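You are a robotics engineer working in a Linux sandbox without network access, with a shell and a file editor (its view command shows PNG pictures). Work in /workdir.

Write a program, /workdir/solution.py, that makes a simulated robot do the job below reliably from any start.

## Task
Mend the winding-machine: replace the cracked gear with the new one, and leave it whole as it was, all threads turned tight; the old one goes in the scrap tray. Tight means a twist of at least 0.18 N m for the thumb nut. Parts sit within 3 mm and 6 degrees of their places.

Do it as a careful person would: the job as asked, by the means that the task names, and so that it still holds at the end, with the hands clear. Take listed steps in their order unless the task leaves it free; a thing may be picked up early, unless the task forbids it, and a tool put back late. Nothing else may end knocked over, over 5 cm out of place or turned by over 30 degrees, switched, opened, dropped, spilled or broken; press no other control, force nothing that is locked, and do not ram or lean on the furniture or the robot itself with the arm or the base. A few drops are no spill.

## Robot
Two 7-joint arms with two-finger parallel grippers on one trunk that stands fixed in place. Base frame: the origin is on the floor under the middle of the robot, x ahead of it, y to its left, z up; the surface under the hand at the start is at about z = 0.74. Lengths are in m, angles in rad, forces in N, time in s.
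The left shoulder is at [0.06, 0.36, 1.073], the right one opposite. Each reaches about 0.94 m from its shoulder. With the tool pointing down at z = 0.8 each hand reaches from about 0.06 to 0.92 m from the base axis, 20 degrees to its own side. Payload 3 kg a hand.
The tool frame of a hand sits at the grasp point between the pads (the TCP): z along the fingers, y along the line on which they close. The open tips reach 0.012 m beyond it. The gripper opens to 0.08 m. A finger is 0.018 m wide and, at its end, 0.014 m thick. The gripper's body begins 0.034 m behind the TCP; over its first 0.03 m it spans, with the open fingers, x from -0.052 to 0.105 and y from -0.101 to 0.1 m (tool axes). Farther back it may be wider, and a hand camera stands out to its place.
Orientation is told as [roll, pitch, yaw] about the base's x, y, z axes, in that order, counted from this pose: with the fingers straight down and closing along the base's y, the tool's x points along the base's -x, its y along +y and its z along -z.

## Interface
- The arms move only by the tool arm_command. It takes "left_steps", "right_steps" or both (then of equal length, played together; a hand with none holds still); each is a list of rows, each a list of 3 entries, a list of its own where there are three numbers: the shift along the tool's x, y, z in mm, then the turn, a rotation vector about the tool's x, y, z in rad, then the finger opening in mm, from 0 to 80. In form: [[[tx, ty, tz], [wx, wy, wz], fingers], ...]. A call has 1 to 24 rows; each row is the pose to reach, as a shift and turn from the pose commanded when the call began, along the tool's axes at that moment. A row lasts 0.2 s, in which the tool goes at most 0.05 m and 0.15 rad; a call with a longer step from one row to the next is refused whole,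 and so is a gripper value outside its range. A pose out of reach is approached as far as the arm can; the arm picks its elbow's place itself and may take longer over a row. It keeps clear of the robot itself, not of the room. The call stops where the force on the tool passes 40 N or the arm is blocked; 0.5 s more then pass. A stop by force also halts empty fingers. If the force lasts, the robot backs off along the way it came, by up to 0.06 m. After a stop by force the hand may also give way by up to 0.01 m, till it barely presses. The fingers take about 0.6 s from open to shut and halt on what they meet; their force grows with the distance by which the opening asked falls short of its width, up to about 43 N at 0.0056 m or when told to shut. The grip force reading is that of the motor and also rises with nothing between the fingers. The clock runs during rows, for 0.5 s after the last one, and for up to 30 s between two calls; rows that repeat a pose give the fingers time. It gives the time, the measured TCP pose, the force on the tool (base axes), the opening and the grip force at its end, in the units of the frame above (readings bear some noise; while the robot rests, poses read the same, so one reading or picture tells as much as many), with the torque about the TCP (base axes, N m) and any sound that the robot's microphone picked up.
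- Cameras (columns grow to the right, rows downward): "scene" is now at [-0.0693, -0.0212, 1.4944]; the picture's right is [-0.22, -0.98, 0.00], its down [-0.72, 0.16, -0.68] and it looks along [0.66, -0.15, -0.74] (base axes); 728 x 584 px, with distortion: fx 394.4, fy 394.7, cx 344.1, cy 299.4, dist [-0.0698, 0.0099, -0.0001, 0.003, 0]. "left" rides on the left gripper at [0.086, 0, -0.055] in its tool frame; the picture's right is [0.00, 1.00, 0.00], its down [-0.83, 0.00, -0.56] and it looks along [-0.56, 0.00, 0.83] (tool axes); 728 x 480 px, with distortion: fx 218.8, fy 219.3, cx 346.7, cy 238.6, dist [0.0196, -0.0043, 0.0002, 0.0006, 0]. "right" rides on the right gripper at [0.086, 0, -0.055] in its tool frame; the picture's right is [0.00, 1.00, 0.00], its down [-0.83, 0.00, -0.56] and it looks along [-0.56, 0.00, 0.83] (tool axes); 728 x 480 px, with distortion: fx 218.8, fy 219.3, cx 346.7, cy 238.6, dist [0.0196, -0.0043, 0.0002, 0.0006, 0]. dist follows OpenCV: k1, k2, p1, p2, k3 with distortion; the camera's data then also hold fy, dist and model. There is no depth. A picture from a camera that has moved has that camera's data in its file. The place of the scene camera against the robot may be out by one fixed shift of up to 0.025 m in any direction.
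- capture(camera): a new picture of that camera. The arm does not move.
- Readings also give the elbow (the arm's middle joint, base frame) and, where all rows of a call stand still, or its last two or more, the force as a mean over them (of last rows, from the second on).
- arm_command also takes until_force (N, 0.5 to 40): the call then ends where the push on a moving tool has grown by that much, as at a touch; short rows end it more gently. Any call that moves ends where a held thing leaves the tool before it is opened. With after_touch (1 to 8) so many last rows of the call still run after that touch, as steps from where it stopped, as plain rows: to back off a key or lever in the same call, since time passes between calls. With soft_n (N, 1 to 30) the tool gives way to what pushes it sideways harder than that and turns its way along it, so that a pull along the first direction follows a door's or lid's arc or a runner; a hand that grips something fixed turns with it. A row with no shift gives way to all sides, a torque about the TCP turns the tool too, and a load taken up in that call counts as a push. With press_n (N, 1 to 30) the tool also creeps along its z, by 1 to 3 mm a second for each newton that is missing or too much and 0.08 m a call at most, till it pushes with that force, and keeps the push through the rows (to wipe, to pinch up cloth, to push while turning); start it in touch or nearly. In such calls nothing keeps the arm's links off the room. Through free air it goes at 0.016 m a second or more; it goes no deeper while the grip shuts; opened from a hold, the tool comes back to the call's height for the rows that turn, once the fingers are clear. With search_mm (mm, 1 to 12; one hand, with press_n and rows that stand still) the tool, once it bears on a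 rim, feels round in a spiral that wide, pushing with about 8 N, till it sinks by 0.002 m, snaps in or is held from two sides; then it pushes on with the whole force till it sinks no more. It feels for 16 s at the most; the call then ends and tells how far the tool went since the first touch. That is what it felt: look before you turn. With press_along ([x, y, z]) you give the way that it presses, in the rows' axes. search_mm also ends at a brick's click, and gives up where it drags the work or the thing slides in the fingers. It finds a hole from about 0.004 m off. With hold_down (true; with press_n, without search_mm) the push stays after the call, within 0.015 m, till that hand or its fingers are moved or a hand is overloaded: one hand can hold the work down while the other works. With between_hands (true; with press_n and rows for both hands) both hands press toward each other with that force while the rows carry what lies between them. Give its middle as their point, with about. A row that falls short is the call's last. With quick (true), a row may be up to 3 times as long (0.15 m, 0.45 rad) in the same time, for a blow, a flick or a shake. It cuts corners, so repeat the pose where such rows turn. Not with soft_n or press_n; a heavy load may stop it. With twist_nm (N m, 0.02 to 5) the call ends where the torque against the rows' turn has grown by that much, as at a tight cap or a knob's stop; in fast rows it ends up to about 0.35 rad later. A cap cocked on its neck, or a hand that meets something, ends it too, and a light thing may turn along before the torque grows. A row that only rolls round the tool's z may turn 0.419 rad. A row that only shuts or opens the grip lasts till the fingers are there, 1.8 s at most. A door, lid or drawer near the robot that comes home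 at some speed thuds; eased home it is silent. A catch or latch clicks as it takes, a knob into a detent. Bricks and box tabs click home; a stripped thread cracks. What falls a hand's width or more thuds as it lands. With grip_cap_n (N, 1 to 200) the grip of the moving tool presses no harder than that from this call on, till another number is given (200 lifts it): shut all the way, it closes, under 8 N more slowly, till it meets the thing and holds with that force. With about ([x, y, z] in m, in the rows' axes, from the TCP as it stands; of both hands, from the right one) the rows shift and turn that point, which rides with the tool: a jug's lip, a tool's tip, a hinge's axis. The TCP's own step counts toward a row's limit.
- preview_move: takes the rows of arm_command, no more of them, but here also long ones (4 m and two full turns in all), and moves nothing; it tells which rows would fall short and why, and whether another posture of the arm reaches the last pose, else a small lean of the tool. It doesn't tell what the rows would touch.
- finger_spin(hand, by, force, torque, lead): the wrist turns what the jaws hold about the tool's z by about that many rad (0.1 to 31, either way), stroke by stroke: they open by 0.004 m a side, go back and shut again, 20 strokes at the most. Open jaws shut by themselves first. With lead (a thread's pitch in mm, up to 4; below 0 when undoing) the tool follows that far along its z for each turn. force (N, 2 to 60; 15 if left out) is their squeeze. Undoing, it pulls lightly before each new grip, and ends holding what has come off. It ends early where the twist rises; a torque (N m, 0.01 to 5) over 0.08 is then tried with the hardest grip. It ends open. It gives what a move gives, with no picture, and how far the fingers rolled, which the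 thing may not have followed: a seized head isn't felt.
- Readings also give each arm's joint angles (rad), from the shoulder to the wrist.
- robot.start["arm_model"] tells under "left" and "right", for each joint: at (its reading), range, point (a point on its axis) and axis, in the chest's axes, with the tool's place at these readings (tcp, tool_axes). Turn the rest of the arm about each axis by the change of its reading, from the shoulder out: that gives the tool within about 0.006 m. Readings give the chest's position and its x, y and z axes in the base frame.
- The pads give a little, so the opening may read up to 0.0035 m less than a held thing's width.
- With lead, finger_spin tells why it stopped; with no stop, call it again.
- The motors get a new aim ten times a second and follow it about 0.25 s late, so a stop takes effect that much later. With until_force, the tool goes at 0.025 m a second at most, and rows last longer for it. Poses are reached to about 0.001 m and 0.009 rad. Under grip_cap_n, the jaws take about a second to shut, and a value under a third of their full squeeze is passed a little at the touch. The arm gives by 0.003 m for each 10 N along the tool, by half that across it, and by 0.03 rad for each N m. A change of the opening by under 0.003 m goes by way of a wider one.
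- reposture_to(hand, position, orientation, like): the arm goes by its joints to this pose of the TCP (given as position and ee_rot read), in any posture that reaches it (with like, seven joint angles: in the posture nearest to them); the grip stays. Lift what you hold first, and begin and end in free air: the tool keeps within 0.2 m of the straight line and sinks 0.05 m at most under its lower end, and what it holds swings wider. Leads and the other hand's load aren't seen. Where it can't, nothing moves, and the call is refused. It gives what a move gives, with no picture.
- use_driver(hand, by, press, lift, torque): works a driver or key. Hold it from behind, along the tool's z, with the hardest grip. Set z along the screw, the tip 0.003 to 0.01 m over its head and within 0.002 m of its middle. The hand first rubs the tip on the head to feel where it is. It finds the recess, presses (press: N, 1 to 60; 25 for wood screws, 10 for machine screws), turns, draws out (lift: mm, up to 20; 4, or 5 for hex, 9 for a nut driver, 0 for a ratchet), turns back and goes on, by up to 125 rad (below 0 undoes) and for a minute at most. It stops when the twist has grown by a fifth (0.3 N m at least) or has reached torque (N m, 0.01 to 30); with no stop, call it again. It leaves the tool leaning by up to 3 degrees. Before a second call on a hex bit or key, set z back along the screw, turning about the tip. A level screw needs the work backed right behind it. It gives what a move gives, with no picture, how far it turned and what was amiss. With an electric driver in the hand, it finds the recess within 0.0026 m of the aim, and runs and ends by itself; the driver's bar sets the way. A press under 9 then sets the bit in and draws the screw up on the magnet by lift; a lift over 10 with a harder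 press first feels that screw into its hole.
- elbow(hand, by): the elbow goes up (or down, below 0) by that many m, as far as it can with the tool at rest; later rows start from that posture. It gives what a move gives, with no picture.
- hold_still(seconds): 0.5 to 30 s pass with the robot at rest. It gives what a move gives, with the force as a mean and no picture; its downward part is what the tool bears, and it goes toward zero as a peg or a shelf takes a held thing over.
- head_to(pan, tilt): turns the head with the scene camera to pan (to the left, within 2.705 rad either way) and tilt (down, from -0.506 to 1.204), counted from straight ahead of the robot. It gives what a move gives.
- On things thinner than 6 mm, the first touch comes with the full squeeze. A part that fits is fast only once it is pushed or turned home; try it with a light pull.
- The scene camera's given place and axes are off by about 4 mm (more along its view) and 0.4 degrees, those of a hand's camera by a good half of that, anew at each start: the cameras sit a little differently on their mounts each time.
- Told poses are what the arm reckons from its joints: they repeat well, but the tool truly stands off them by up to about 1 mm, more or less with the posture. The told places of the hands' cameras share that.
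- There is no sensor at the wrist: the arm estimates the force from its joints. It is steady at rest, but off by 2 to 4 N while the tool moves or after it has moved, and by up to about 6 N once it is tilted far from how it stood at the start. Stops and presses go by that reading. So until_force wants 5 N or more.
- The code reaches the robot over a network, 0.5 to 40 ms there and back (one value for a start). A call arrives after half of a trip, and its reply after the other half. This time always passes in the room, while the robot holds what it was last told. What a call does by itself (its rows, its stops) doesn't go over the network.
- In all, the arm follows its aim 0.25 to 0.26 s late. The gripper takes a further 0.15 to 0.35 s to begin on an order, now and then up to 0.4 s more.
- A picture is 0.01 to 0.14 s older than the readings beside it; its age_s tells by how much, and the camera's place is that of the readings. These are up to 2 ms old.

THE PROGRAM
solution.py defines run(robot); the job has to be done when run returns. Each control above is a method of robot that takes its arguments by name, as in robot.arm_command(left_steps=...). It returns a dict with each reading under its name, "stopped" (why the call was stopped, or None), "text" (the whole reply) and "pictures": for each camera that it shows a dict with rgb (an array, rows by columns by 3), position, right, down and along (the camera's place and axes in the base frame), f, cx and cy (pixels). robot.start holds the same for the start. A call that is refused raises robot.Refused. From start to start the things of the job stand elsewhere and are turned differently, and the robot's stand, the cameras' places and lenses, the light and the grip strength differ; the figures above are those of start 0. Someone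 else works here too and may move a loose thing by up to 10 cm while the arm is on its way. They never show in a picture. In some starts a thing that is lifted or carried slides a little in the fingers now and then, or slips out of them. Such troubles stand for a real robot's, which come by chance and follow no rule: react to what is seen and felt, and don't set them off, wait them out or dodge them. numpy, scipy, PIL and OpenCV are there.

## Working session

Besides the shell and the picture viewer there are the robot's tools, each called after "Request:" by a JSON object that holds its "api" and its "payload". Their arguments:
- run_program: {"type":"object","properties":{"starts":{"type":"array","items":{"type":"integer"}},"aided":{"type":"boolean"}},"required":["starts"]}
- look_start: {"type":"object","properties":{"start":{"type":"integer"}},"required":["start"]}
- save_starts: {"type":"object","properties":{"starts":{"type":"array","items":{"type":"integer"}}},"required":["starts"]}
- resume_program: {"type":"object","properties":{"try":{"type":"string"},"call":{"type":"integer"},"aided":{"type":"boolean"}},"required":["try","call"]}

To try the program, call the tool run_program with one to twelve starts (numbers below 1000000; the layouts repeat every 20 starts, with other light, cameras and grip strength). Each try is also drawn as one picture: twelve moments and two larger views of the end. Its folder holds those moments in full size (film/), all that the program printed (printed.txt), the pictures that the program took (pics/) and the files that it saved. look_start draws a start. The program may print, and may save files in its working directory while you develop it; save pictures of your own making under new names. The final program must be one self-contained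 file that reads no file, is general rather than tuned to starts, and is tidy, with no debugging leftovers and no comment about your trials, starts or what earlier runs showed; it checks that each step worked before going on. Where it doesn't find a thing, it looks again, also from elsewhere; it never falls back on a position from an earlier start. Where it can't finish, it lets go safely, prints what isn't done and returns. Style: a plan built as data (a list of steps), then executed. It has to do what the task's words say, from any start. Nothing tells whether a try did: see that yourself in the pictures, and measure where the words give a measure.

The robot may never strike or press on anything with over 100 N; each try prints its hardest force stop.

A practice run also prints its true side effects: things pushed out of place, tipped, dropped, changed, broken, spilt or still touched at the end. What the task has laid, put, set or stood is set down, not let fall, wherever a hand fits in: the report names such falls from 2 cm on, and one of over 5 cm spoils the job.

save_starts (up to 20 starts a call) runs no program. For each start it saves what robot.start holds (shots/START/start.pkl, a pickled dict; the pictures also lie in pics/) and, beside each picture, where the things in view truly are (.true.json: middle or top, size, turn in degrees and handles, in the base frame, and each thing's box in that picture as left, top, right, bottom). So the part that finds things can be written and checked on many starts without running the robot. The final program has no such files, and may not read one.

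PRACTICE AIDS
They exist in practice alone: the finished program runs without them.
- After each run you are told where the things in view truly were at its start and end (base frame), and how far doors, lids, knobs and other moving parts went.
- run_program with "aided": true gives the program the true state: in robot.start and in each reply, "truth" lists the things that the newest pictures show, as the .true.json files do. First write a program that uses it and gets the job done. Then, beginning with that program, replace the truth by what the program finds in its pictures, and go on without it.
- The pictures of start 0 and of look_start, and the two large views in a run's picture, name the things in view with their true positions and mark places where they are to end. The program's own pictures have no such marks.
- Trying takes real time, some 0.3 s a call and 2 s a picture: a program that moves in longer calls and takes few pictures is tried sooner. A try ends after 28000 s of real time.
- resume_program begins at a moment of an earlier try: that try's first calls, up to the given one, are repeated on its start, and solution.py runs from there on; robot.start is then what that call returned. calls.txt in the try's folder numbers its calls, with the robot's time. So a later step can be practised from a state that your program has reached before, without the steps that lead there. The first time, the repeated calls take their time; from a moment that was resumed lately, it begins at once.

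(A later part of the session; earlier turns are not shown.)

Request:
{"api": "run_program", "payload": {"starts": [222,223,224,225,226,227,228,229,230,231,232,233]}}

```text
start 222: the program ran to its end; ended at 778 s after 561 calls; force stops 0; side effects: none; picture: runs/027_start222/film.png
truly, at the start (base frame, m): pinion middle [0.585, -0.193, 0.786], turned -75.0 degrees; gear middle [0.557, -0.431, 0.768], turned -151.0 degrees; gear bridge middle [0.585, -0.15, 0.787], turned -90.0 degrees; crank middle [0.571, -0.112, 0.813], turned 150.0 degrees; winding cone middle [0.585, -0.193, 0.834], turned -75.0 degrees; axle cap middle [0.585, -0.12, 0.811], turned -90.0 degrees; thumb nut middle [0.585, -0.05, 0.799], turned -90.0 degrees; thumb nut middle [0.585, -0.25, 0.799], turned -90.0 degrees; cracked gear middle [0.588, -0.12, 0.786], turned -90.0 degrees; scrap tray top [0.61, 0.185, 0.755], turned -90.0 degrees; scrap tray middle [0.61, 0.185, 0.761], turned -90.0 degrees; winder base middle [0.585, -0.15, 0.782], turned -90.0 degrees; project board middle [0.545, -0.15, 0.745], turned -90.0 degrees
truly, at the end (base frame, m): pinion middle [0.583, -0.193, 0.786], turned -76.0 degrees; gear middle [0.584, -0.121, 0.786], turned -151.0 degrees; gear bridge middle [0.584, -0.15, 0.787], turned -90.0 degrees; crank middle [0.57, -0.112, 0.813], turned 148.0 degrees; winding cone middle [0.583, -0.193, 0.834], turned -76.0 degrees; axle cap middle [0.585, -0.12, 0.811], turned -91.0 degrees; thumb nut middle [0.585, -0.05, 0.799], turned -171.0 degrees; thumb nut middle [0.583, -0.25, 0.799], turned -134.0 degrees; cracked gear middle [0.614, 0.185, 0.772], turned -90.0 degrees; scrap tray top [0.61, 0.185, 0.755], turned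 -90.0 degrees
The winder is mended.

start 223: the program ran to its end; ended at 776 s after 560 calls; force stops 0; side effects: none; picture: runs/027_start223/film.png
truly, at the start (base frame, m): pinion middle [0.635, -0.293, 0.786], turned -75.0 degrees; gear middle [0.639, -0.571, 0.768], turned 121.0 degrees; gear bridge middle [0.635, -0.25, 0.787], turned -90.0 degrees; crank middle [0.621, -0.212, 0.813], turned 150.0 degrees; winding cone middle [0.635, -0.293, 0.834], turned -75.0 degrees; axle cap middle [0.635, -0.22, 0.811], turned -90.0 degrees; thumb nut middle [0.635, -0.15, 0.799], turned -90.0 degrees; thumb nut middle [0.635, -0.35, 0.799], turned -90.0 degrees; cracked gear middle [0.638, -0.22, 0.786], turned -90.0 degrees; scrap tray top [0.66, 0.085, 0.755], turned -90.0 degrees; winder base middle [0.635, -0.25, 0.782], turned -90.0 degrees; project board middle [0.595, -0.25, 0.745], turned -90.0 degrees; scrap tray middle [0.66, 0.085, 0.761], turned -90.0 degrees
truly, at the end (base frame, m): pinion middle [0.635, -0.294, 0.786], turned -76.0 degrees; gear middle [0.634, -0.221, 0.786], turned 150.0 degrees; gear bridge middle [0.635, -0.252, 0.787], turned -90.0 degrees; crank middle [0.62, -0.213, 0.813], turned 151.0 degrees; winding cone middle [0.634, -0.294, 0.834], turned -75.0 degrees; axle cap middle [0.634, -0.221, 0.811], turned -90.0 degrees; thumb nut middle [0.634, -0.151, 0.799], turned -152.0 degrees; thumb nut middle [0.635, -0.351, 0.799], turned -164.0 degrees; cracked gear middle [0.663, 0.085, 0.772], turned -90.0 degrees; scrap tray top [0.66, 0.085, 0.755], turned -90.0 degrees
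The winder is mended.

start 224: the program ran to its end; ended at 747 s after 558 calls; force stops 0; side effects: none; picture: runs/027_start224/film.png
truly, at the start (base frame, m): pinion middle [0.485, -0.193, 0.786], turned -75.0 degrees; gear middle [0.441, -0.372, 0.768], turned -19.0 degrees; gear bridge middle [0.485, -0.15, 0.787], turned -90.0 degrees; crank middle [0.471, -0.112, 0.813], turned 150.0 degrees; winding cone middle [0.485, -0.193, 0.834], turned -75.0 degrees; axle cap middle [0.485, -0.12, 0.811], turned -90.0 degrees; thumb nut middle [0.485, -0.05, 0.799], turned -90.0 degrees; thumb nut middle [0.485, -0.25, 0.799], turned -90.0 degrees; cracked gear middle [0.488, -0.12, 0.786], turned -90.0 degrees; scrap tray top [0.51, 0.185, 0.755], turned -90.0 degrees; scrap tray middle [0.51, 0.185, 0.761], turned -90.0 degrees; winder base middle [0.485, -0.15, 0.782], turned -90.0 degrees; project board middle [0.445, -0.15, 0.745], turned -90.0 degrees; yellow t-shirt middle [0.623, -0.721, 0.772], its own corners (two of the hem, then the upper outer ends) [[0.544, -0.726, 0.741], [0.616, -0.717, 0.741], [0.672, -0.819, 0.741], [0.568, -0.644, 0.741]], the middle of its top edge [0.707, -0.743, 0.745], 20% lying open; winder leaflet middle [0.779, -0.142, 0.873], turned -86.0 degrees
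truly, at the end (base frame, m): pinion middle [0.484, -0.193, 0.786], turned -77.0 degrees; gear middle [0.484, -0.121, 0.786], turned -31.0 degrees; gear bridge middle [0.484, -0.151, 0.787], turned -90.0 degrees; crank middle [0.47, -0.113, 0.813], turned 149.0 degrees; winding cone middle [0.484, -0.193, 0.834], turned -75.0 degrees; axle cap middle [0.484, -0.121, 0.811], turned -91.0 degrees; thumb nut middle [0.484, -0.051, 0.799], turned -176.0 degrees; thumb nut middle [0.484, -0.251, 0.799], turned -141.0 degrees; cracked gear middle [0.514, 0.184, 0.772], turned -90.0 degrees; scrap tray top [0.51, 0.185, 0.755], turned -90.0 degrees; yellow t-shirt middle [0.623, -0.721, 0.772], its own corners (two of the hem, then the upper outer ends) [[0.544, -0.726, 0.741], [0.616, -0.717, 0.741], [0.672, -0.819, 0.741], [0.568, -0.644, 0.741]], the middle of its top edge [0.707, -0.743, 0.745], 20% lying open
The winder is mended.

start 225: the program ran to its end; ended at 868 s after 630 calls; force stops 0; side effects: none; picture: runs/027_start225/film.png
truly, at the start (base frame, m): pinion middle [0.535, -0.243, 0.786], turned -75.0 degrees; gear middle [0.589, -0.434, 0.768], turned -61.0 degrees; gear bridge middle [0.535, -0.2, 0.787], turned -90.0 degrees; crank middle [0.521, -0.162, 0.813], turned 150.0 degrees; winding cone middle [0.535, -0.243, 0.834], turned -75.0 degrees; axle cap middle [0.535, -0.17, 0.811], turned -90.0 degrees; thumb nut middle [0.535, -0.1, 0.799], turned -90.0 degrees; thumb nut middle [0.535, -0.3, 0.799], turned -90.0 degrees; cracked gear middle [0.538, -0.17, 0.786], turned -90.0 degrees; scrap tray top [0.56, 0.135, 0.755], turned -90.0 degrees; scrap tray middle [0.56, 0.135, 0.761], turned -90.0 degrees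; winder base middle [0.535, -0.2, 0.782], turned -90.0 degrees; project board middle [0.495, -0.2, 0.745], turned -90.0 degrees; winder leaflet middle [0.819, -0.22, 0.873], turned -81.0 degrees
truly, at the end (base frame, m): pinion middle [0.533, -0.243, 0.786], turned -76.0 degrees; gear middle [0.534, -0.17, 0.786], turned -91.0 degrees; gear bridge middle [0.534, -0.201, 0.787], turned -90.0 degrees; crank middle [0.52, -0.162, 0.813], turned 149.0 degrees; winding cone middle [0.533, -0.242, 0.834], turned -76.0 degrees; axle cap middle [0.534, -0.17, 0.811], turned -91.0 degrees; thumb nut middle [0.534, -0.1, 0.799], turned -165.0 degrees; thumb nut middle [0.533, -0.3, 0.799], turned -129.0 degrees; cracked gear middle [0.564, 0.135, 0.772], turned -90.0 degrees; scrap tray top [0.56, 0.135, 0.755], turned -90.0 degrees
take off crank: the crank is not in the fingers
The winder is mended.

start 226: the program ran to its end; ended at 793 s after 560 calls; force stops 0; side effects: none; picture: runs/027_start226/film.png
truly, at the start (base frame, m): pinion middle [0.635, -0.093, 0.786], turned -75.0 degrees; gear middle [0.692, -0.332, 0.768], turned 139.0 degrees; gear bridge middle [0.635, -0.05, 0.787], turned -90.0 degrees; crank middle [0.621, -0.012, 0.813], turned 150.0 degrees; winding cone middle [0.635, -0.093, 0.834], turned -75.0 degrees; axle cap middle [0.635, -0.02, 0.811], turned -90.0 degrees; thumb nut middle [0.635, 0.05, 0.799], turned -90.0 degrees; thumb nut middle [0.635, -0.15, 0.799], turned -90.0 degrees; cracked gear middle [0.638, -0.02, 0.786], turned -90.0 degrees; scrap tray top [0.66, 0.285, 0.755], turned -90.0 degrees; winder base middle [0.635, -0.05, 0.782], turned -90.0 degrees; project board middle [0.595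, -0.05, 0.745], turned -90.0 degrees; scrap tray middle [0.66, 0.285, 0.761], turned -90.0 degrees
truly, at the end (base frame, m): pinion middle [0.634, -0.092, 0.786], turned -76.0 degrees; gear middle [0.635, -0.02, 0.786], turned 150.0 degrees; gear bridge middle [0.635, -0.049, 0.787], turned -90.0 degrees; crank middle [0.621, -0.012, 0.813], turned 150.0 degrees; winding cone middle [0.634, -0.091, 0.834], turned -76.0 degrees; axle cap middle [0.635, -0.02, 0.811], turned -91.0 degrees; thumb nut middle [0.635, 0.05, 0.799], turned -167.0 degrees; thumb nut middle [0.635, -0.15, 0.799], turned -150.0 degrees; cracked gear middle [0.663, 0.286, 0.772], turned -90.0 degrees; scrap tray top [0.66, 0.285, 0.755], turned -90.0 degrees
The winder is mended.

start 227: the program ran to its end; ended at 803 s after 597 calls; force stops 0; side effects: none; picture: runs/027_start227/film.png
truly, at the start (base frame, m): pinion middle [0.685, -0.193, 0.786], turned -75.0 degrees; gear middle [0.771, -0.483, 0.768], turned -104.0 degrees; gear bridge middle [0.685, -0.15, 0.787], turned -90.0 degrees; crank middle [0.671, -0.112, 0.813], turned 150.0 degrees; winding cone middle [0.685, -0.193, 0.834], turned -75.0 degrees; axle cap middle [0.685, -0.12, 0.811], turned -90.0 degrees; thumb nut middle [0.685, -0.05, 0.799], turned -90.0 degrees; thumb nut middle [0.685, -0.25, 0.799], turned -90.0 degrees; cracked gear middle [0.688, -0.12, 0.786], turned -90.0 degrees; scrap tray top [0.71, 0.185, 0.755], turned -90.0 degrees; scrap tray middle [0.71, 0.185, 0.761], turned -90.0 degrees; winder base middle [0.685, -0.15, 0.782], turned -90.0 degrees; project board middle [0.645, -0.15, 0.745], turned -90.0 degrees
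truly, at the end (base frame, m): pinion middle [0.684, -0.193, 0.786], turned -78.0 degrees; gear middle [0.684, -0.12, 0.786], turned -90.0 degrees; gear bridge middle [0.684, -0.149, 0.787], turned -90.0 degrees; crank middle [0.67, -0.112, 0.813], turned 151.0 degrees; winding cone middle [0.684, -0.193, 0.834], turned -77.0 degrees; axle cap middle [0.685, -0.12, 0.811], turned -90.0 degrees; thumb nut middle [0.685, -0.05, 0.799], turned -162.0 degrees; thumb nut middle [0.684, -0.25, 0.799], turned -130.0 degrees; cracked gear middle [0.714, 0.186, 0.772], turned -90.0 degrees; scrap tray top [0.71, 0.185, 0.755], turned -90.0 degrees
The winder is mended.

start 228: the program ran to its end; ended at 770 s after 566 calls; force stops 0; side effects: none; picture: runs/027_start228/film.png
truly, at the start (base frame, m): pinion middle [0.635, -0.243, 0.786], turned -75.0 degrees; gear middle [0.688, -0.467, 0.768], turned -79.0 degrees; gear bridge middle [0.635, -0.2, 0.787], turned -90.0 degrees; crank middle [0.621, -0.162, 0.813], turned 150.0 degrees; winding cone middle [0.635, -0.243, 0.834], turned -75.0 degrees; axle cap middle [0.635, -0.17, 0.811], turned -90.0 degrees; thumb nut middle [0.635, -0.1, 0.799], turned -90.0 degrees; thumb nut middle [0.635, -0.3, 0.799], turned -90.0 degrees; cracked gear middle [0.638, -0.17, 0.786], turned -90.0 degrees; scrap tray top [0.66, 0.135, 0.755], turned -90.0 degrees; scrap tray middle [0.66, 0.135, 0.761], turned -90.0 degrees; project board middle [0.595, -0.2, 0.745], turned -90.0 degrees; winder base middle [0.635, -0.2, 0.782], turned -90.0 degrees
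truly, at the end (base frame, m): pinion middle [0.634, -0.244, 0.786], turned -76.0 degrees; gear middle [0.635, -0.171, 0.786], turned -91.0 degrees; gear bridge middle [0.635, -0.202, 0.787], turned -90.0 degrees; crank middle [0.621, -0.163, 0.813], turned 149.0 degrees; winding cone middle [0.634, -0.244, 0.834], turned -76.0 degrees; axle cap middle [0.635, -0.172, 0.811], turned -91.0 degrees; thumb nut middle [0.635, -0.102, 0.799], turned -164.0 degrees; thumb nut middle [0.634, -0.302, 0.799], turned -137.0 degrees; cracked gear middle [0.664, 0.135, 0.772], turned -90.0 degrees; scrap tray top [0.66, 0.135, 0.755], turned -90.0 degrees
The winder is mended.

start 229: the program ran to its end; ended at 770 s after 560 calls; force stops 0; side effects: none; picture: runs/027_start229/film.png
truly, at the start (base frame, m): pinion middle [0.585, -0.093, 0.786], turned -75.0 degrees; gear middle [0.574, -0.324, 0.768], turned -45.0 degrees; gear bridge middle [0.585, -0.05, 0.787], turned -90.0 degrees; crank middle [0.571, -0.012, 0.813], turned 150.0 degrees; winding cone middle [0.585, -0.093, 0.834], turned -75.0 degrees; axle cap middle [0.585, -0.02, 0.811], turned -90.0 degrees; thumb nut middle [0.585, 0.05, 0.799], turned -90.0 degrees; thumb nut middle [0.585, -0.15, 0.799], turned -90.0 degrees; cracked gear middle [0.588, -0.02, 0.786], turned -90.0 degrees; scrap tray top [0.61, 0.285, 0.755], turned -90.0 degrees; scrap tray middle [0.61, 0.285, 0.761], turned -90.0 degrees; winder base middle [0.585, -0.05, 0.782], turned -90.0 degrees; project board middle [0.545, -0.05, 0.745], turned -90.0 degrees
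truly, at the end (base frame, m): pinion middle [0.584, -0.093, 0.786], turned -78.0 degrees; gear middle [0.585, -0.02, 0.786], turned -31.0 degrees; gear bridge middle [0.585, -0.05, 0.787], turned -90.0 degrees; crank middle [0.571, -0.012, 0.813], turned 149.0 degrees; winding cone middle [0.584, -0.093, 0.834], turned -77.0 degrees; axle cap middle [0.585, -0.02, 0.811], turned -90.0 degrees; thumb nut middle [0.585, 0.05, 0.799], turned -174.0 degrees; thumb nut middle [0.584, -0.15, 0.799], turned -161.0 degrees; cracked gear middle [0.615, 0.285, 0.772], turned -90.0 degrees; scrap tray top [0.61, 0.285, 0.755], turned -90.0 degrees; yellow t-shirt middle [0.723, -0.621, 0.772], its own corners (two of the hem, then the upper outer ends) [[0.644, -0.626, 0.741], [0.716, -0.617, 0.741], [0.772, -0.719, 0.741], [0.668, -0.544, 0.741]], the middle of its top edge [0.807, -0.643, 0.745], 20% lying open
The winder is mended.

start 230: the program ran to its end; ended at 1936 s after 1219 calls; force stops 1, the hardest at 40 N; side effects: none; picture: runs/027_start230/film.png
truly, at the start (base frame, m): pinion middle [0.485, -0.143, 0.786], turned -75.0 degrees; gear middle [0.472, -0.368, 0.768], turned -81.0 degrees; gear bridge middle [0.485, -0.1, 0.787], turned -90.0 degrees; crank middle [0.471, -0.062, 0.813], turned 150.0 degrees; winding cone middle [0.485, -0.143, 0.834], turned -75.0 degrees; axle cap middle [0.485, -0.07, 0.811], turned -90.0 degrees; thumb nut middle [0.485, 0.0, 0.799], turned -90.0 degrees; thumb nut middle [0.485, -0.2, 0.799], turned -90.0 degrees; cracked gear middle [0.488, -0.07, 0.786], turned -90.0 degrees; scrap tray top [0.51, 0.235, 0.755], turned -90.0 degrees; winder leaflet middle [0.767, -0.176, 0.873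], turned -94.0 degrees; scrap tray middle [0.51, 0.235, 0.761], turned -90.0 degrees; winder base middle [0.485, -0.1, 0.782], turned -90.0 degrees; project board middle [0.445, -0.1, 0.745], turned -90.0 degrees
truly, at the end (base frame, m): pinion middle [0.484, -0.142, 0.786], turned -77.0 degrees; gear middle [0.484, -0.07, 0.786], turned -91.0 degrees; gear bridge middle [0.484, -0.1, 0.787], turned -90.0 degrees; crank middle [0.47, -0.062, 0.813], turned 149.0 degrees; winding cone middle [0.483, -0.142, 0.834], turned -76.0 degrees; axle cap middle [0.484, -0.07, 0.811], turned -89.0 degrees; thumb nut middle [0.484, 0.0, 0.799], turned 166.0 degrees; thumb nut middle [0.484, -0.2, 0.799], turned -154.0 degrees; cracked gear middle [0.515, 0.235, 0.772], turned -90.0 degrees; scrap tray top [0.51, 0.235, 0.755], turned -90.0 degrees; yellow t-shirt middle [0.623, -0.671, 0.772], its own corners (two of the hem, then the upper outer ends) [[0.544, -0.676, 0.741], [0.616, -0.667, 0.741], [0.672, -0.769, 0.741], [0.568, -0.594, 0.741]], the middle of its top edge [0.707, -0.693, 0.745], 20% lying open
take off bridge: the bridge is not in the fingers
take off bridge: the bridge leaves no room for the hand
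scrap cracked gear: the bridge is not in the fingers
fit new gear: the new gear has slid in the fingers
fit bridge: the bridge leaves no room for the hand
The winder is mended.

start 231: the program ran to its end; ended at 787 s after 588 calls; force stops 0; side effects: none; picture: runs/027_start231/film.png
truly, at the start (base frame, m): pinion middle [0.535, -0.193, 0.786], turned -75.0 degrees; gear middle [0.507, -0.42, 0.768], turned -136.0 degrees; gear bridge middle [0.535, -0.15, 0.787], turned -90.0 degrees; crank middle [0.521, -0.112, 0.813], turned 150.0 degrees; winding cone middle [0.535, -0.193, 0.834], turned -75.0 degrees; axle cap middle [0.535, -0.12, 0.811], turned -90.0 degrees; thumb nut middle [0.535, -0.05, 0.799], turned -90.0 degrees; thumb nut middle [0.535, -0.25, 0.799], turned -90.0 degrees; cracked gear middle [0.538, -0.12, 0.786], turned -90.0 degrees; scrap tray top [0.56, 0.185, 0.755], turned -90.0 degrees; winder base middle [0.535, -0.15, 0.782], turned -90.0 degrees; scrap tray middle [0.56, 0.185, 0.761], turned -90.0 degrees; project board middle [0.495, -0.15, 0.745], turned -90.0 degrees; winder leaflet middle [0.796, -0.093, 0.873], turned -89.0 degrees
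truly, at the end (base frame, m): pinion middle [0.534, -0.193, 0.786], turned -78.0 degrees; gear middle [0.535, -0.12, 0.786], turned -151.0 degrees; gear bridge middle [0.535, -0.151, 0.787], turned -90.0 degrees; crank middle [0.521, -0.111, 0.813], turned 149.0 degrees; winding cone middle [0.534, -0.193, 0.834], turned -76.0 degrees; axle cap middle [0.535, -0.12, 0.811], turned -91.0 degrees; thumb nut middle [0.535, -0.05, 0.799], turned -172.0 degrees; thumb nut middle [0.534, -0.25, 0.799], turned -145.0 degrees; cracked gear middle [0.564, 0.184, 0.772], turned -90.0 degrees; scrap tray top [0.56, 0.185, 0.755], turned -90.0 degrees; yellow t-shirt middle [0.673, -0.721, 0.772], its own corners (two of the hem, then the upper outer ends) [[0.594, -0.726, 0.741], [0.666, -0.717, 0.741], [0.722, -0.819, 0.741], [0.618, -0.644, 0.741]], the middle of its top edge [0.757, -0.743, 0.745], 20% lying open
fit cap: the cap has slid in the fingers
The winder is mended.

start 232: the program ran to its end; ended at 768 s after 555 calls; force stops 0; side effects: none; picture: runs/027_start232/film.png
truly, at the start (base frame, m): pinion middle [0.635, -0.193, 0.786], turned -75.0 degrees; gear middle [0.671, -0.455, 0.768], turned 124.0 degrees; gear bridge middle [0.635, -0.15, 0.787], turned -90.0 degrees; crank middle [0.621, -0.112, 0.813], turned 150.0 degrees; winding cone middle [0.635, -0.193, 0.834], turned -75.0 degrees; axle cap middle [0.635, -0.12, 0.811], turned -90.0 degrees; thumb nut middle [0.635, -0.05, 0.799], turned -90.0 degrees; thumb nut middle [0.635, -0.25, 0.799], turned -90.0 degrees; cracked gear middle [0.638, -0.12, 0.786], turned -90.0 degrees; scrap tray top [0.66, 0.185, 0.755], turned -90.0 degrees; scrap tray middle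 [0.66, 0.185, 0.761], turned -90.0 degrees; project board middle [0.595, -0.15, 0.745], turned -90.0 degrees; winder base middle [0.635, -0.15, 0.782], turned -90.0 degrees
truly, at the end (base frame, m): pinion middle [0.633, -0.193, 0.786], turned -75.0 degrees; gear middle [0.634, -0.12, 0.786], turned 149.0 degrees; gear bridge middle [0.634, -0.151, 0.787], turned -91.0 degrees; crank middle [0.62, -0.112, 0.813], turned 149.0 degrees; winding cone middle [0.633, -0.193, 0.834], turned -75.0 degrees; axle cap middle [0.634, -0.121, 0.811], turned -91.0 degrees; thumb nut middle [0.635, -0.051, 0.799], turned -164.0 degrees; thumb nut middle [0.633, -0.251, 0.799], turned -131.0 degrees; cracked gear middle [0.664, 0.184, 0.772], turned -90.0 degrees; scrap tray top [0.66, 0.185, 0.755], turned -90.0 degrees
The winder is mended.

start 233: the program ran to its end; ended at 795 s after 587 calls; force stops 0; side effects: none; picture: runs/027_start233/film.png
truly, at the start (base frame, m): pinion middle [0.685, -0.093, 0.786], turned -75.0 degrees; gear middle [0.682, -0.276, 0.768], turned -152.0 degrees; gear bridge middle [0.685, -0.05, 0.787], turned -90.0 degrees; crank middle [0.671, -0.012, 0.813], turned 150.0 degrees; winding cone middle [0.685, -0.093, 0.834], turned -75.0 degrees; axle cap middle [0.685, -0.02, 0.811], turned -90.0 degrees; thumb nut middle [0.685, 0.05, 0.799], turned -90.0 degrees; thumb nut middle [0.685, -0.15, 0.799], turned -90.0 degrees; cracked gear middle [0.688, -0.02, 0.786], turned -90.0 degrees; scrap tray top [0.71, 0.285, 0.755], turned -90.0 degrees; scrap tray middle [0.71, 0.285, 0.761], turned -90.0 degrees; winder base middle [0.685, -0.05, 0.782], turned -90.0 degrees; project board middle [0.645,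 -0.05, 0.745], turned -90.0 degrees
truly, at the end (base frame, m): pinion middle [0.685, -0.093, 0.786], turned -75.0 degrees; gear middle [0.685, -0.02, 0.786], turned -150.0 degrees; gear bridge middle [0.686, -0.051, 0.787], turned -90.0 degrees; crank middle [0.671, -0.012, 0.813], turned 150.0 degrees; winding cone middle [0.685, -0.093, 0.834], turned -76.0 degrees; axle cap middle [0.685, -0.021, 0.811], turned -90.0 degrees; thumb nut middle [0.685, 0.049, 0.799], turned -162.0 degrees; thumb nut middle [0.685, -0.151, 0.799], turned -149.0 degrees; cracked gear middle [0.713, 0.286, 0.772], turned -90.0 degrees; scrap tray top [0.71, 0.285, 0.755], turned -90.0 degrees
The winder is mended.
```

View /workdir/runs/027_start230/film.png

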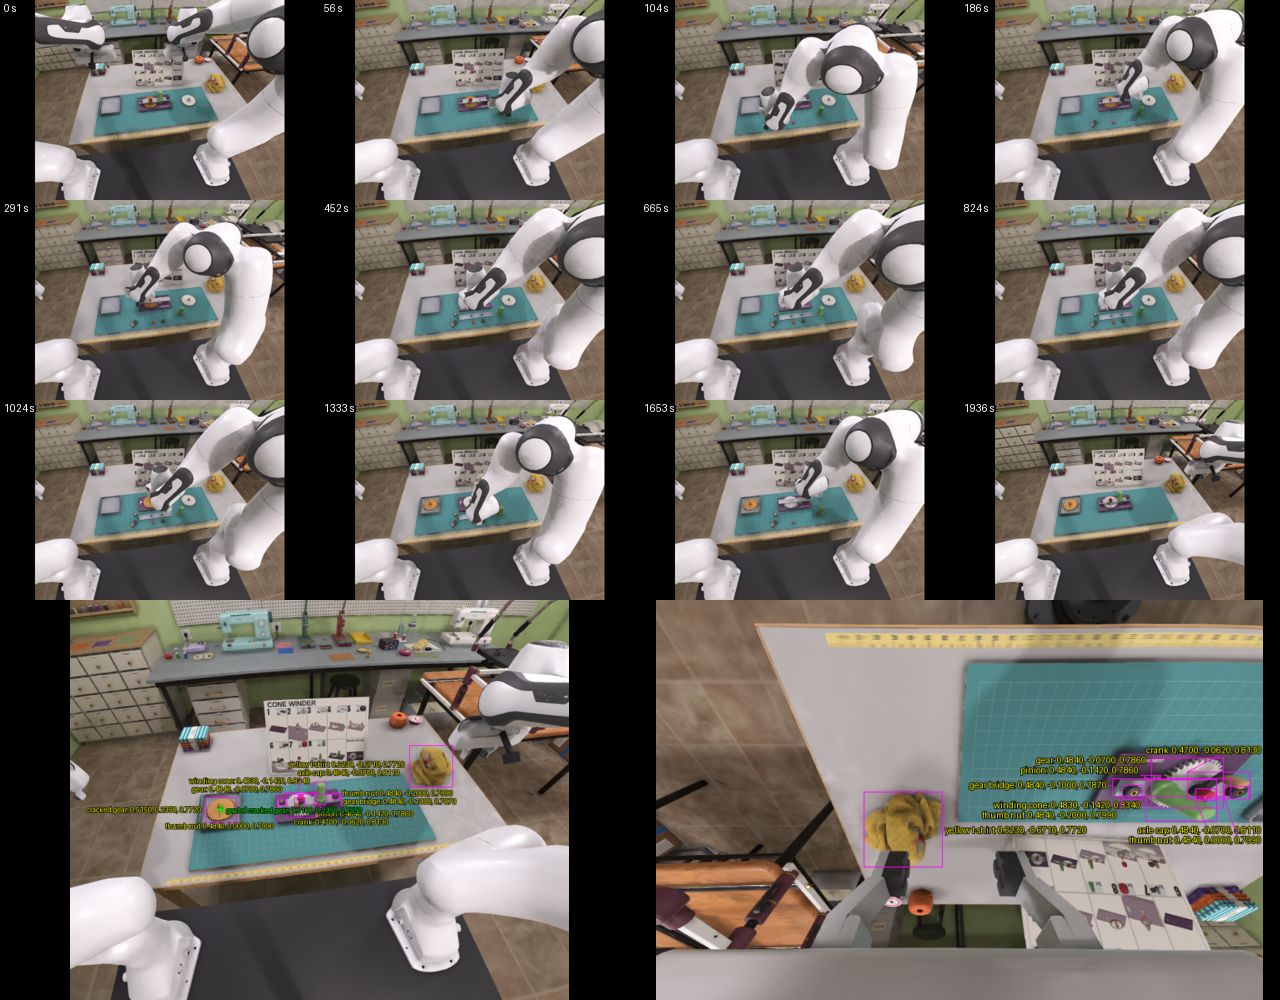

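```bash
cd /workdir && cp solution.py dev/old/solution_027.py && ls runs/027_start230 && ls runs/027_start230/pics | grep png | tr '\n' ' ' | head -c 3500; echo; head -5 runs/027_start230/calls.txt; grep -n -i "stop" runs/027_start230/calls.txt | grep -vi "until\|touch\|twist" | head -10; grep -n "BRIDGE" src/*.py
```

```text
calls.txt
film
film.png
pics
printed.txt
solution.py
000_left.png 000_right.png 000_scene.png 005_scene.png 007_right.png 010_right.png 012_right.png 015_right.png 018_right.png 020_right.png 023_right.png 037_right.png 046_right.png 048_right.png 053_right.png 067_right.png 076_right.png 079_right.png 083_right.png 096_right.png 1012_right.png 1014_right.png 1016_right.png 1018_right.png 1023_right.png 1027_right.png 1037_right.png 1046_right.png 1048_right.png 1052_right.png 105_right.png 1064_right.png 108_right.png 1117_right.png 1119_right.png 111_right.png 1123_right.png 1131_right.png 1186_right.png 1188_right.png 1192_right.png 1203_right.png 1212_right.png 1214_right.png 1218_right.png 1230_right.png 1238_right.png 1240_right.png 1243_right.png 1261_right.png 1263_right.png 1266_right.png 1282_right.png 1285_right.png 169_right.png 179_right.png 182_right.png 187_right.png 243_right.png 254_right.png 257_right.png 261_right.png 279_right.png 281_right.png 283_right.png 286_right.png 290_right.png 295_right.png 307_right.png 320_right.png 322_right.png 324_right.png 326_right.png 344_right.png 346_right.png 348_right.png 351_right.png 371_right.png 373_right.png 375_right.png 377_right.png 395_right.png 397_right.png 400_right.png 402_right.png 419_right.png 421_right.png 423_right.png 425_right.png 443_right.png 445_right.png 447_right.png 449_right.png 465_right.png 467_right.png 469_right.png 471_right.png 491_right.png 493_right.png 496_right.png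 498_right.png 515_right.png 517_right.png 520_right.png 522_right.png 539_right.png 541_right.png 544_right.png 546_right.png 563_right.png 565_right.png 567_right.png 570_right.png 587_right.png 589_right.png 591_right.png 593_right.png 609_right.png 611_right.png 613_right.png 615_right.png 632_right.png 634_right.png 636_right.png 638_right.png 656_right.png 658_right.png 660_right.png 662_right.png 677_right.png 679_right.png 682_right.png 684_right.png 703_right.png 705_right.png 707_right.png 709_right.png 727_right.png 729_right.png 731_right.png 733_right.png 751_right.png 753_right.png 755_right.png 757_right.png 773_right.png 777_right.png 793_right.png 795_right.png 797_right.png 799_right.png 801_right.png 806_right.png 810_right.png 821_right.png 826_right.png 836_right.png 840_right.png 852_right.png 855_right.png 863_right.png 865_right.png 869_right.png 871_right.png 873_right.png 875_right.png 893_right.png 895_right.png 897_right.png 899_right.png 916_right.png 918_right.png 920_right.png 922_right.png 942_right.png 944_right.png 946_right.png 948_right.png 965_right.png 967_right.png 969_right.png 971_right.png 989_right.png 991_right.png 993_right.png 995_right.png 
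1 2.6 s arm_command
2 5.7 s arm_command
3 6.7 s head_to
4 6.7 s capture
5 10.7 s arm_command
src/b_parts.py:161:BRIDGE_BODY = [block((-116, 116), (-18, 18), (0, 8))]
src/b_parts.py:162:BRIDGE_FLIP = pose(z=8 * MM, roll=180 * DEG)
src/b_parts.py:163:BRIDGE_TWINS = [pose(x * MM, yaw=180 * DEG) for x in (0, AXLE_Y + PINION_Y)]
src/b_parts.py:164:BRIDGE_PINCHES = [across(36, x, 0, 4, 180 * DEG) + through(0, 8, x, -14) + through(0, 8, x, 14)
src/b_parts.py:166:BRIDGE = Kind(BRIDGE_BODY, (LIGHT,), bridge_face(7.9, 1),
src/b_parts.py:167:              fallen=[Mark(BRIDGE_BODY, (LIGHT, DARK)), bridge_face(7.9, 1)[2], bridge_face(0.1, -1)[2]],
src/b_parts.py:168:              pinches=sum(BRIDGE_PINCHES, []), period=TURN, twins=BRIDGE_TWINS, grip=13.5 * MM, width=36 * MM,
src/e_bench.py:52:            Thing("bridge", BRIDGE, on_winder(0, 32, 90 * DEG), (-124, 0)),
src/f_job.py:117:            if part.kind is BRIDGE:
src/f_job.py:121:                part.frame = max((part.frame, part.frame @ BRIDGE_FLIP), key=lambda way: way[:3, 2] @ up)
```

```bash
cd /workdir && python -c "
from PIL import Image, ImageDraw
ns=[261,279,286,290,295,307,320,326,351,377,402,425]
W=Image.new('RGB',(3*560,4*370))
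for i,n in enumerate(ns):
    im=Image.open(f'runs/027_start230/pics/{n:03d}_right.png').convert('RGB').resize((560,370)); ImageDraw.Draw(im).text((5,5),str(n),fill=(255,255,0)); W.paste(im,((i%3)*560,(i//3)*370))
W.save('/tmp/a230.png')
ns=[522,638,757,777,801,810,826,840,863,875,995,1018]
W=Image.new('RGB',(3*560,4*370))
for i,n in enumerate(ns):
    im=Image.open(f'runs/027_start230/pics/{n:03d}_right.png').convert('RGB').resize((560,370)); ImageDraw.Draw(im).text((5,5),str(n),fill=(255,255,0)); W.paste(im,((i%3)*560,(i//3)*370))
W.save('/tmp/b230.png')
"; cat src/e_bench.py; sed -n 150,175p src/b_parts.py
```

```text
# ---------------------------------------------------------------- the bench

CLEARANCE = 15 * MM  # kept from all things on the way
# Places of the hand (ahead, left, up, yaw) from which to see a spot on the mat and what is around it.
LOOKOUTS = [(0.045, 0, 0.15, 0), (-0.06, 0, 0.2, 0), (0, 0, 0.18, 90 * DEG), (0, 0, 0.18, 180 * DEG),
            (-0.04, 0.15, 0.22, 0), (-0.04, -0.15, 0.22, 0)]
# Searches for a fallen part: how far left of where it was lost, from what height at least, and how widely.
CLOSELY, WIDELY = (0.06, 0.14), (0.18, 0.55)
SWEEPS = [(0, CLOSELY), (0, WIDELY), (-0.25, WIDELY), (0.25, WIDELY)]
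OPEN_BERTH = (-135, 250)  # for a part that is not upright yet, with room for the hand to lean


@dataclass(eq=False)
class Thing:
    name: str
    kind: Kind
    seat: np.ndarray = None   # its frame on the winder
    berth: tuple = (0, 0)     # where it waits on the mat, in mm ahead and left of the winder
    frame: np.ndarray = None  # where it last rested
    astray: bool = False      # whether it may lie elsewhere, or not upright
    misses: int = 0           # pinches in a row that have not picked it up as it lay

    @property
    def centre(self):
        return pose(*placed(self.frame, self.kind.middle))


def on_winder(y, z, yaw=0.0):
    return pose(0, y * MM, z * MM, yaw)


def screened(view, things):
    """The same picture, leaving out what these things cover."""
    for thing in things:
        view = view.without(thing.kind.solid, thing.frame)
    return view


class Bench:
    """Knows where the things are, looks for them, and leads the hands between them."""

    def __init__(self, robot):
        self.robot = robot
        self.left, self.right = Hand(robot, "left"), Hand(robot, "right")
        self.hand = self.right
        self.things = {thing.name: thing for thing in (
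            Thing("winder", WINDER),
            Thing("scrap tray", TRAY),
            Thing("pinion", PINION, on_winder(PINION_Y, 18)),
            Thing("cracked gear", CRACKED_GEAR, on_winder(AXLE_Y, 18), (0, 192)),
            Thing("new gear", NEW_GEAR, on_winder(AXLE_Y, 18), (0, -220)),
            Thing("bridge", BRIDGE, on_winder(0, 32, 90 * DEG), (-124, 0)),
            Thing("first nut", NUT, on_winder(-STUD_Y, 40), (-170, -38)),
            Thing("second nut", NUT, on_winder(STUD_Y, 40), (-90, 148)),
            Thing("crank", CRANK, on_winder(AXLE_Y, 42), (-145, 150)),
            Thing("cap", CAP, on_winder(AXLE_Y, 54), (-170, 32)),
            Thing("cone", CONE, on_winder(PINION_Y, 42), (-120, -168)))}
        self.winder, self.tray = self.things["winder"], self.things["scrap tray"]
        self.mat = None  # spots all over the mat

    # ---- what is known

    def seat(self, part):
        return self.winder.frame @ part.seat

    def is_mounted(self, part, frame=None):
        return part.seat is not None and apart(part.frame if frame is None else frame, self.seat(part)) < 4 * MM

    def others(self, thing=None):
        return [other for other in self.things.values()
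                if other.frame is not None and other not in (thing, self.hand.load)]

    def askew(self, part, frame, period):
        return wrapped(yaw_of(frame) - yaw_of(self.seat(part)), period)

    def relief(self, margin, but=None):
        """The mat, the things on it, and a slope behind it that covers whatever stands there."""
        behind = self.mat + (np.ptp(self.mat[:, 0]) + 20 * MM, 0, 0)
        behind[:, 2] += 1.4 * (behind[:, 0] - behind[:, 0].min())
        things = [placed(other.frame, other.kind.points) for other in self.others(but)]
        return Relief(np.concatenate([self.mat, behind] + things), margin)

    # ---- looking

    def look(self):
        view, load = self.hand.look(), self.hand.load
        return view.without(load.kind.solid, self.hand.at @ self.hand.hold) if load else view

    def sight(self, views, thing, guess, turning=False):
        """The best match for a thing near the guess; turning, if it may be turned any way."""
        kind = thing.kind
        views = [screened(view, [other for other in self.others(thing) if above(other.frame, guess) > 3 * MM])
                 for view in views]
        if not kind.period:
            return match(views, kind.marks, guess, UNTURNED)
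        if turning or kind.period <= 30 * DEG:
            return match_turned(views, kind, guess)
        found = match(views, kind.marks, guess)
        twins = () if self.is_mounted(thing, guess) else kind.twins
        return best([found] + [match(views, kind.marks, found.frame @ twin) for twin in twins])

    def spot(self, views, thing):
        """The best match for a thing anywhere in these pictures."""
        kind = thing.kind
        attitudes = [kind.resting(yaw=yaw) for yaw in np.arange(0, kind.period or DEG, 15 * DEG)]
        frames = guesses([screened(view, self.others(thing)) for view in views], kind, self.mat, attitudes)
        frames.append(self.winder.frame if thing.seat is None else self.seat(thing) @ pose(pitch=kind.lean))
        found = best(self.sight(views, thing, frame) for frame in frames)
        rivals = [found.frame, turned(found.frame, 90 * DEG)]
        if found.share < kind.sure + 0.15:
            rivals += [nudged(found.frame, shift) for shift in lathe((5, 0), sides=4)]
        return best([found] + [self.sight(views, thing, rival) for rival in rivals])

    def likeness(self, view, part):
        """How much each pixel speaks for a part: little where the table or another thing has its colour."""
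        likeness, over_mat = 0.0, 1 - view.without([self.mat], pose()).visible
        for colour in part.kind.colours:
            telling = screened(view, [other for other in self.others(part) if colour in other.kind.colours])
            weight = 0.3 * view.visible + 0.7 * telling.visible * (over_mat if colour == LIGHT else 1)
            likeness = likeness + weight * view.mask((colour,))
        return likeness

    def spot_fallen(self, views, part, span):
        """The best match for a part in any attitude, within the span around where it is thought to be."""
        floor = grid(pose(*part.centre[:2, 3], TABLE_HEIGHT), [span + part.kind.size] * 2, VOXEL)
        spots = floor.transpose(1, 0, 2)[:, :, None] + np.arange(0, 0.13, VOXEL)[:, None] * (0, 0, 1)
        hits, seen = 0.0, 0.0
        for view in views:
            pixels = view.pixels(spots.reshape(len(spots), -1, 3))
            hits, seen = hits + sample(self.likeness(view, part), pixels), seen + sample(view.visible, pixels)
        gaps = self.relief(2 * MM, but=part).gaps(spots.reshape(-1, 3))
        free = (gaps > 0) & (gaps < part.kind.size + 25 * MM)
        near_mat = Relief(self.mat, 60 * MM).gaps(spots[:, :, 0].reshape(-1, 3)) < -MM
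        evidence = ((hits / np.maximum(seen, 2.5)).ravel() ** 2 * free).reshape(len(near_mat), -1) * near_mat[:, None]
        hints = [part.frame, self.seat(part)]
        return match_tumbled(views, part.kind, evidence.reshape(spots.shape[:3]), spots[0, 0, 0], hints)

    def overlook(self, frame, lookout=LOOKOUTS[0]):
        """A picture of a place, from no farther out than over the winder."""
        ahead, left, up, yaw = lookout
        x, _, z = self.winder.frame[:3, 3]
        self.travel(self.hand.within_reach(pose(min(frame[0, 3], x) + ahead, frame[1, 3] + left, z + up, yaw)))
        return self.look()

    def search(self, thing, around):
        """Look for a thing from several sides of a place, and from over each likely spot."""
        for lookout in LOOKOUTS:
            found = self.spot([self.overlook(around, lookout)], thing)
            if thing.kind.sure / 2 < found.share < thing.kind.sure:
                found = self.spot([self.overlook(found.frame)], thing)
            if found.share >= thing.kind.sure:
                return found.frame
        raise astray(thing, "is not seen standing on the mat")

    def locate(self, thing, look_at):
        """Look at a thing, following it if it has moved; returns the picture that shows it."""
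        for _ in range(5):
            view = look_at(thing)
            last, found = thing.frame, self.sight([view], thing, thing.frame)
            if found.share < thing.kind.sure:
                thing.frame = self.search(thing, last)
                continue
            thing.frame = found.frame
            if apart(last, found.frame) < 2.5 * MM and last[:3, 0] @ found.frame[:3, 0] > 0:
                return view
        raise astray(thing, "cannot be made out")

    def look_round(self, part, height):
        """Pictures, from four sides, of where a part is thought to be."""
        self.use(self.left if self.left.reaches(part.frame) and not self.right.reaches(part.frame) else self.right)
        hand, views = self.hand, []
        level = max(self.winder.frame[2, 3] + height, part.centre[2, 3] + min(part.kind.size, 0.08) + 30 * MM)
        for yaw in hand.middle_yaw + np.array([-120, -40, 40, 120]) * DEG:
            eye = hand.within_reach(pose(*part.centre[:2, 3], level, yaw) @ pose(-20 * MM))
            self.travel(self.cleared(eye, WIDE_OPEN), WIDE_OPEN)
            views.append(self.look())
        return views

    def trace(self, part):
        """Go after a part that may lie anywhere, anyhow, until it shows plainly; returns pictures and match."""
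        last = part.frame
        for left, sweep in SWEEPS:
            part.frame = nudged(last, (0, left, 0))
            for height, span in (sweep, CLOSELY):
                views, aim = self.look_round(part, height), part.centre
                found = self.spot_fallen(views, part, span)
                part.frame = found.frame
                if found.share > part.kind.sure - 0.05 and apart(aim, part.centre) < 30 * MM:
                    return views, found
        part.frame = last
        raise Setback(f"the {part.name} is nowhere to be seen")

    def from_afar(self, thing):
        return self.overlook(thing.frame)

    def from_close_by(self, part):
        self.travel(raised(self.stance(part), part.kind.height - part.kind.grip + 28 * MM), part.kind.opening)
        return self.look()

    def locate_winder(self):
        """Follow the winder, which stands loose, and move what is on it along."""
        riders = {part: inverse(self.winder.frame) @ part.frame for part in self.others() if self.is_mounted(part)}
        yaw = yaw_of(self.winder.frame)
        view = self.locate(self.winder, self.from_afar)
        self.winder.frame = min(all_round(self.winder.frame, 180 * DEG), key=lambda f: abs(wrapped(yaw_of(f) - yaw)))
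        for part, place in riders.items():
            part.frame = self.winder.frame @ place
        return view

    def glance(self):
        """Roughly where the winder stands, by the head's camera."""
        pan, tilt = self.robot.start["head pan, tilt"]
        for turn in (0, 0.5, -0.5):
            self.robot.head_to(pan=pan + turn, tilt=tilt)
            picture = self.robot.capture(camera="scene")["pictures"]["scene"]
            frame, size = largest_patch([View(picture, camera_frame(picture))], (PURPLE,), TABLE_HEIGHT + PLATE_TOP)
            if abs(size[1] - PLATE_LENGTH) < 0.1:
                return frame
        raise Setback("the winder is nowhere to be seen")

    def survey(self):
        """Find all things, and how the right hand's camera sits on its mount."""
        for hand in (self.left, self.right):
            hand.go(hand.rest)
        shots, over = [], raised(self.glance(), 0.175)
        for yaw in (0, -70, 90, 180):
            self.hand.go(pose(*over[:3, 3], yaw * DEG))
            shots.append(self.hand.shot())
        plate, _ = largest_patch([view for view, _ in shots], (PURPLE,), TABLE_HEIGHT + PLATE_TOP)
        self.hand.mount, winder = calibrated(shots, self.hand.told_mount, raised(plate, -PLATE_TOP))
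        views = [view.without(hand_in_picture(self.hand.width), at) for view, at in shots]
        self.mat = grid(*largest_patch(views, (MAT,), winder[2, 3]), 4 * MM).reshape(-1, 3)
        self.take_stock(views, winder)
        for thing in (self.things["new gear"], self.tray):
            found = self.spot(views, thing)
            thing.frame = found.frame if found.share >= thing.kind.sure else self.search(thing, found.frame)

    def train_yaw(self, views, gear):
        """How the big gear is turned on the winder: roughly by the crank, finely by its own teeth."""
        crank = self.things["crank"]
        for part in (crank, gear):
            part.frame = self.sight(views, part, part.frame, turning=True).frame
        crank_yaw, teeth_yaw = (yaw_of(inverse(self.winder.frame) @ part.frame) for part in (crank, gear))
        return crank_yaw - CRANK_PHASE + wrapped(teeth_yaw - crank_yaw + CRANK_PHASE, gear.kind.period)

    def take_stock(self, views, winder):
        """Note which way the winder faces, and how its crank and wheels are turned."""
        cone, crank, old, new, pinion = map(self.things.get, ("cone", "crank", "cracked gear", "new gear", "pinion"))
        ways = all_round(winder, 180 * DEG)
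        green = coverage(views, CONE.colours, np.array([placed(way @ cone.seat, CONE.points) for way in ways]))
        if green.max() < 0.7:
            raise Setback("the winder cannot be made out")
        self.winder.frame = ways[green.argmax()]
        for part in self.things.values():
            if part.seat is not None and part is not new:
                part.frame = self.seat(part) @ pose(pitch=part.kind.lean)
        yaw = self.train_yaw(views, old)
        for part, turn in ((old, yaw), (new, yaw), (crank, yaw + CRANK_PHASE), (pinion, PINION_PHASE + RATIO * yaw)):
            part.seat = pose(*part.seat[:3, 3], turn)
        old.frame, pinion.frame = self.seat(old), self.seat(pinion)

    # ---- moving

    def use(self, hand):
        """Work on with this hand, the other one out of the way."""
        if hand is not self.hand:
            self.withdraw()
            self.hand = hand
        if hand.mount is hand.told_mount:
            self.travel(pose(*raised(self.tray.frame, 0.15)[:3, 3]), WIDE_OPEN)
            hand.mount, _ = calibrated([hand.shot()], hand.told_mount)

    def withdraw(self):
        self.hand.go(raised(self.hand.at, above(self.hand.rest, self.hand.at) / 2))
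        self.hand.go(self.hand.rest)

    def least_heights(self, frames, opening=None):
        """How high the hand must be, in each of these frames, to keep itself and its load clear of all things."""
        hand, relief = self.hand, self.relief(CLEARANCE)
        points = [hand_points(round(width, 3)) for width in {hand.width, opening or hand.width}]
        points = np.concatenate(points + ([placed(hand.hold, hand.load.kind.points)] if hand.load else []))
        return np.array([frame[2, 3] - relief.gaps(placed(frame, points)).min() + CLEARANCE for frame in frames])

    def cleared(self, frame, opening=None):
        return raised(frame, max(0, self.least_heights([frame], opening)[0] - frame[2, 3]))

    def travel(self, target, opening=None):
        """Rise, cross and sink to the target; a load is carried low, close over what stands in the way."""
        hand = self.hand
        route = [hand.at] + hand.path(target, CLEARANCE)
        rows = np.arange(len(route))
        slopes = np.maximum(abs(rows - rows[:, None]) - 1, 0) * (CLEARANCE if hand.load else 0)
        heights = (self.least_heights(route, opening) - slopes).max(1)
        route = [raised(frame, max(0, height - frame[2, 3])) for frame, height in zip(route, heights)]
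        if above(route[0], hand.at) > 3 * MM:
            hand.go(route[0])
        hand.opening = opening or hand.opening
        hand.fly(route[1:] if hand.load else hand.path(route[-1]))
        if above(route[-1], target) > 3 * MM:
            hand.go(target)

    def has_room(self, stance, opening, relief):
        """Whether the hand fits into this frame, and the arm can go there."""
        return relief.gaps(placed(stance, hand_points(opening))).min() > 0 and self.hand.can_go(stance)

    def easiest(self, stances, part, turn=0.0):
        """Of these frames of the hand, the least turned one in which it has room around the part."""
        relief = self.relief((4 if part.astray else 2) * MM, but=part)
        for stance in by_ease(stances, turn):
            if self.has_room(stance, part.kind.opening, relief):
                return stance
        raise astray(part, "leaves no room for the hand")

    def stance(self, part):
        """The frame of the hand in which to grip a part, so that the wrist will be at ease over its seat."""
        stances = all_round(raised(levelled(part.frame), part.kind.grip), part.kind.grip_turn)
        return self.easiest(stances, part, self.askew(part, part.frame, part.kind.seat_turn))

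    def ways_down(self):
        """Frames of the hand in which its load would rest on the origin, the handiest first."""
        hand, part = self.hand, self.hand.load
        kind, attitude, is_long = part.kind, part.kind.resting(), part.kind.seat_turn == TURN
        if part.astray:
            attitude = turned_up(way_down(kind, hand.hold, hand.opening)[0]) @ hand.hold
            attitude = nudged(attitude, (*-attitude[:2, 3], -placed(attitude, kind.corners)[:, 2].min()))
        step = 30 * DEG if part.astray or is_long else kind.seat_turn
        yaws = np.arange(round(TURN / step)) * step - self.askew(part, attitude, TURN)
        ways = by_ease([pose(yaw=yaw) @ attitude @ inverse(hand.hold) for yaw in yaws])
        if not is_long:
            return ways
        # A long part is laid much as it sits on the winder; by a leaning hand, also the other way round.
        period = TURN if tilt_of(ways[0]) < 3 * DEG else 180 * DEG
        steps_off = [round(abs(self.askew(part, way @ hand.hold, period)) / step) for way in ways]
        return [way for count in range(4) for way, off in zip(ways, steps_off) if off == count]

    def berth(self, views=()):
        """The frame of the hand in which to set its load down: on free mat, as near its berth as can be."""
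        hand, part, ways = self.hand, self.hand.load, self.ways_down()
        will_stand = tilt_of(ways[0] @ hand.hold) < 30 * DEG
        wide, tight, bare = self.relief((10 if will_stand else 20) * MM), self.relief(6 * MM), Relief(self.mat, 6 * MM)
        wanted = self.winder.frame[:2, 3] + np.multiply(part.berth if will_stand else OPEN_BERTH, MM)
        spots = self.mat[np.argsort(norm(self.mat[:, :2] - wanted, axis=1))][::3]
        for spot, way in product(spots, ways):
            stance, shadow = nudged(way, spot), placed(way @ hand.hold, part.kind.points[::3]) * (1, 1, 0) + spot
            if wide.gaps(shadow).min() < -MM or not hand.reaches(stance) or apart(hand.shoulder, stance) < REACH_IN:
                continue
            around = np.concatenate([shadow + shift for shift in lathe((10, 0), sides=4)])
            if bare.gaps(around).max() > MM or (views and coverage(views, NOT_MAT, around[None])[0] > 0.1):
                continue
            overhang = max(0, -placed(way, hand_corners(hand.opening))[:, 2].min())
            if self.has_room(raised(stance, overhang + 3 * MM), hand.opening, tight):
                return stance
        raise Setback(f"there is no room for the {part.name}")

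NEW_GEAR, CRACKED_GEAR = gear_kind(LIGHT, sure=0.45), gear_kind(ORANGE, sure=0.4)


def bridge_face(z, side):
    face = [block((-116.1, 116.1), (-18.1, 18.1), (z, z))]
    holes = [lathe((r, z), x=x) for r, x in ((10.1, AXLE_Y), (10.1, PINION_Y), (3.6, STUD_Y), (3.6, -STUD_Y))]
    ends = Mark(face, (LIGHT,), [block((-106, 106), (-20, 20), (z, z))], side)
    return [Mark(face, (LIGHT,), side=side), ends, Mark(holes, UNLIKE, side=side)]


BRIDGE_BODY = [block((-116, 116), (-18, 18), (0, 8))]
BRIDGE_FLIP = pose(z=8 * MM, roll=180 * DEG)
BRIDGE_TWINS = [pose(x * MM, yaw=180 * DEG) for x in (0, AXLE_Y + PINION_Y)]
BRIDGE_PINCHES = [across(36, x, 0, 4, 180 * DEG) + through(0, 8, x, -14) + through(0, 8, x, 14)
                  for x in (0, -18, -70, 70)]
BRIDGE = Kind(BRIDGE_BODY, (LIGHT,), bridge_face(7.9, 1),
              fallen=[Mark(BRIDGE_BODY, (LIGHT, DARK)), bridge_face(7.9, 1)[2], bridge_face(0.1, -1)[2]],
              pinches=sum(BRIDGE_PINCHES, []), period=TURN, twins=BRIDGE_TWINS, grip=13.5 * MM, width=36 * MM,
              opening=50 * MM, grip_turn=180 * DEG, seat_turn=TURN, entry=30 * MM)

NUT_KNOB, NUT_COLLAR = [lathe((12.9, 5.4), (13.2, 14.5), (11.9, 16))], [lathe((5.6, 0), (5.6, 5.4))]
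NUT_MARKS = [Mark(NUT_KNOB, DARKER), Mark([lathe((5.55, 16.2))], BRIGHTER, side=1),
             Mark([lathe((3.1, 16.1))], DARKER, side=1)]
NUT = Kind(NUT_KNOB + NUT_COLLAR, (DARK, LIGHT, ORANGE), NUT_MARKS,
           fallen=NUT_MARKS + [Mark(NUT_COLLAR, (ORANGE,), NUT_KNOB), Mark(NUT_COLLAR, (ORANGE,), side=-1),
```

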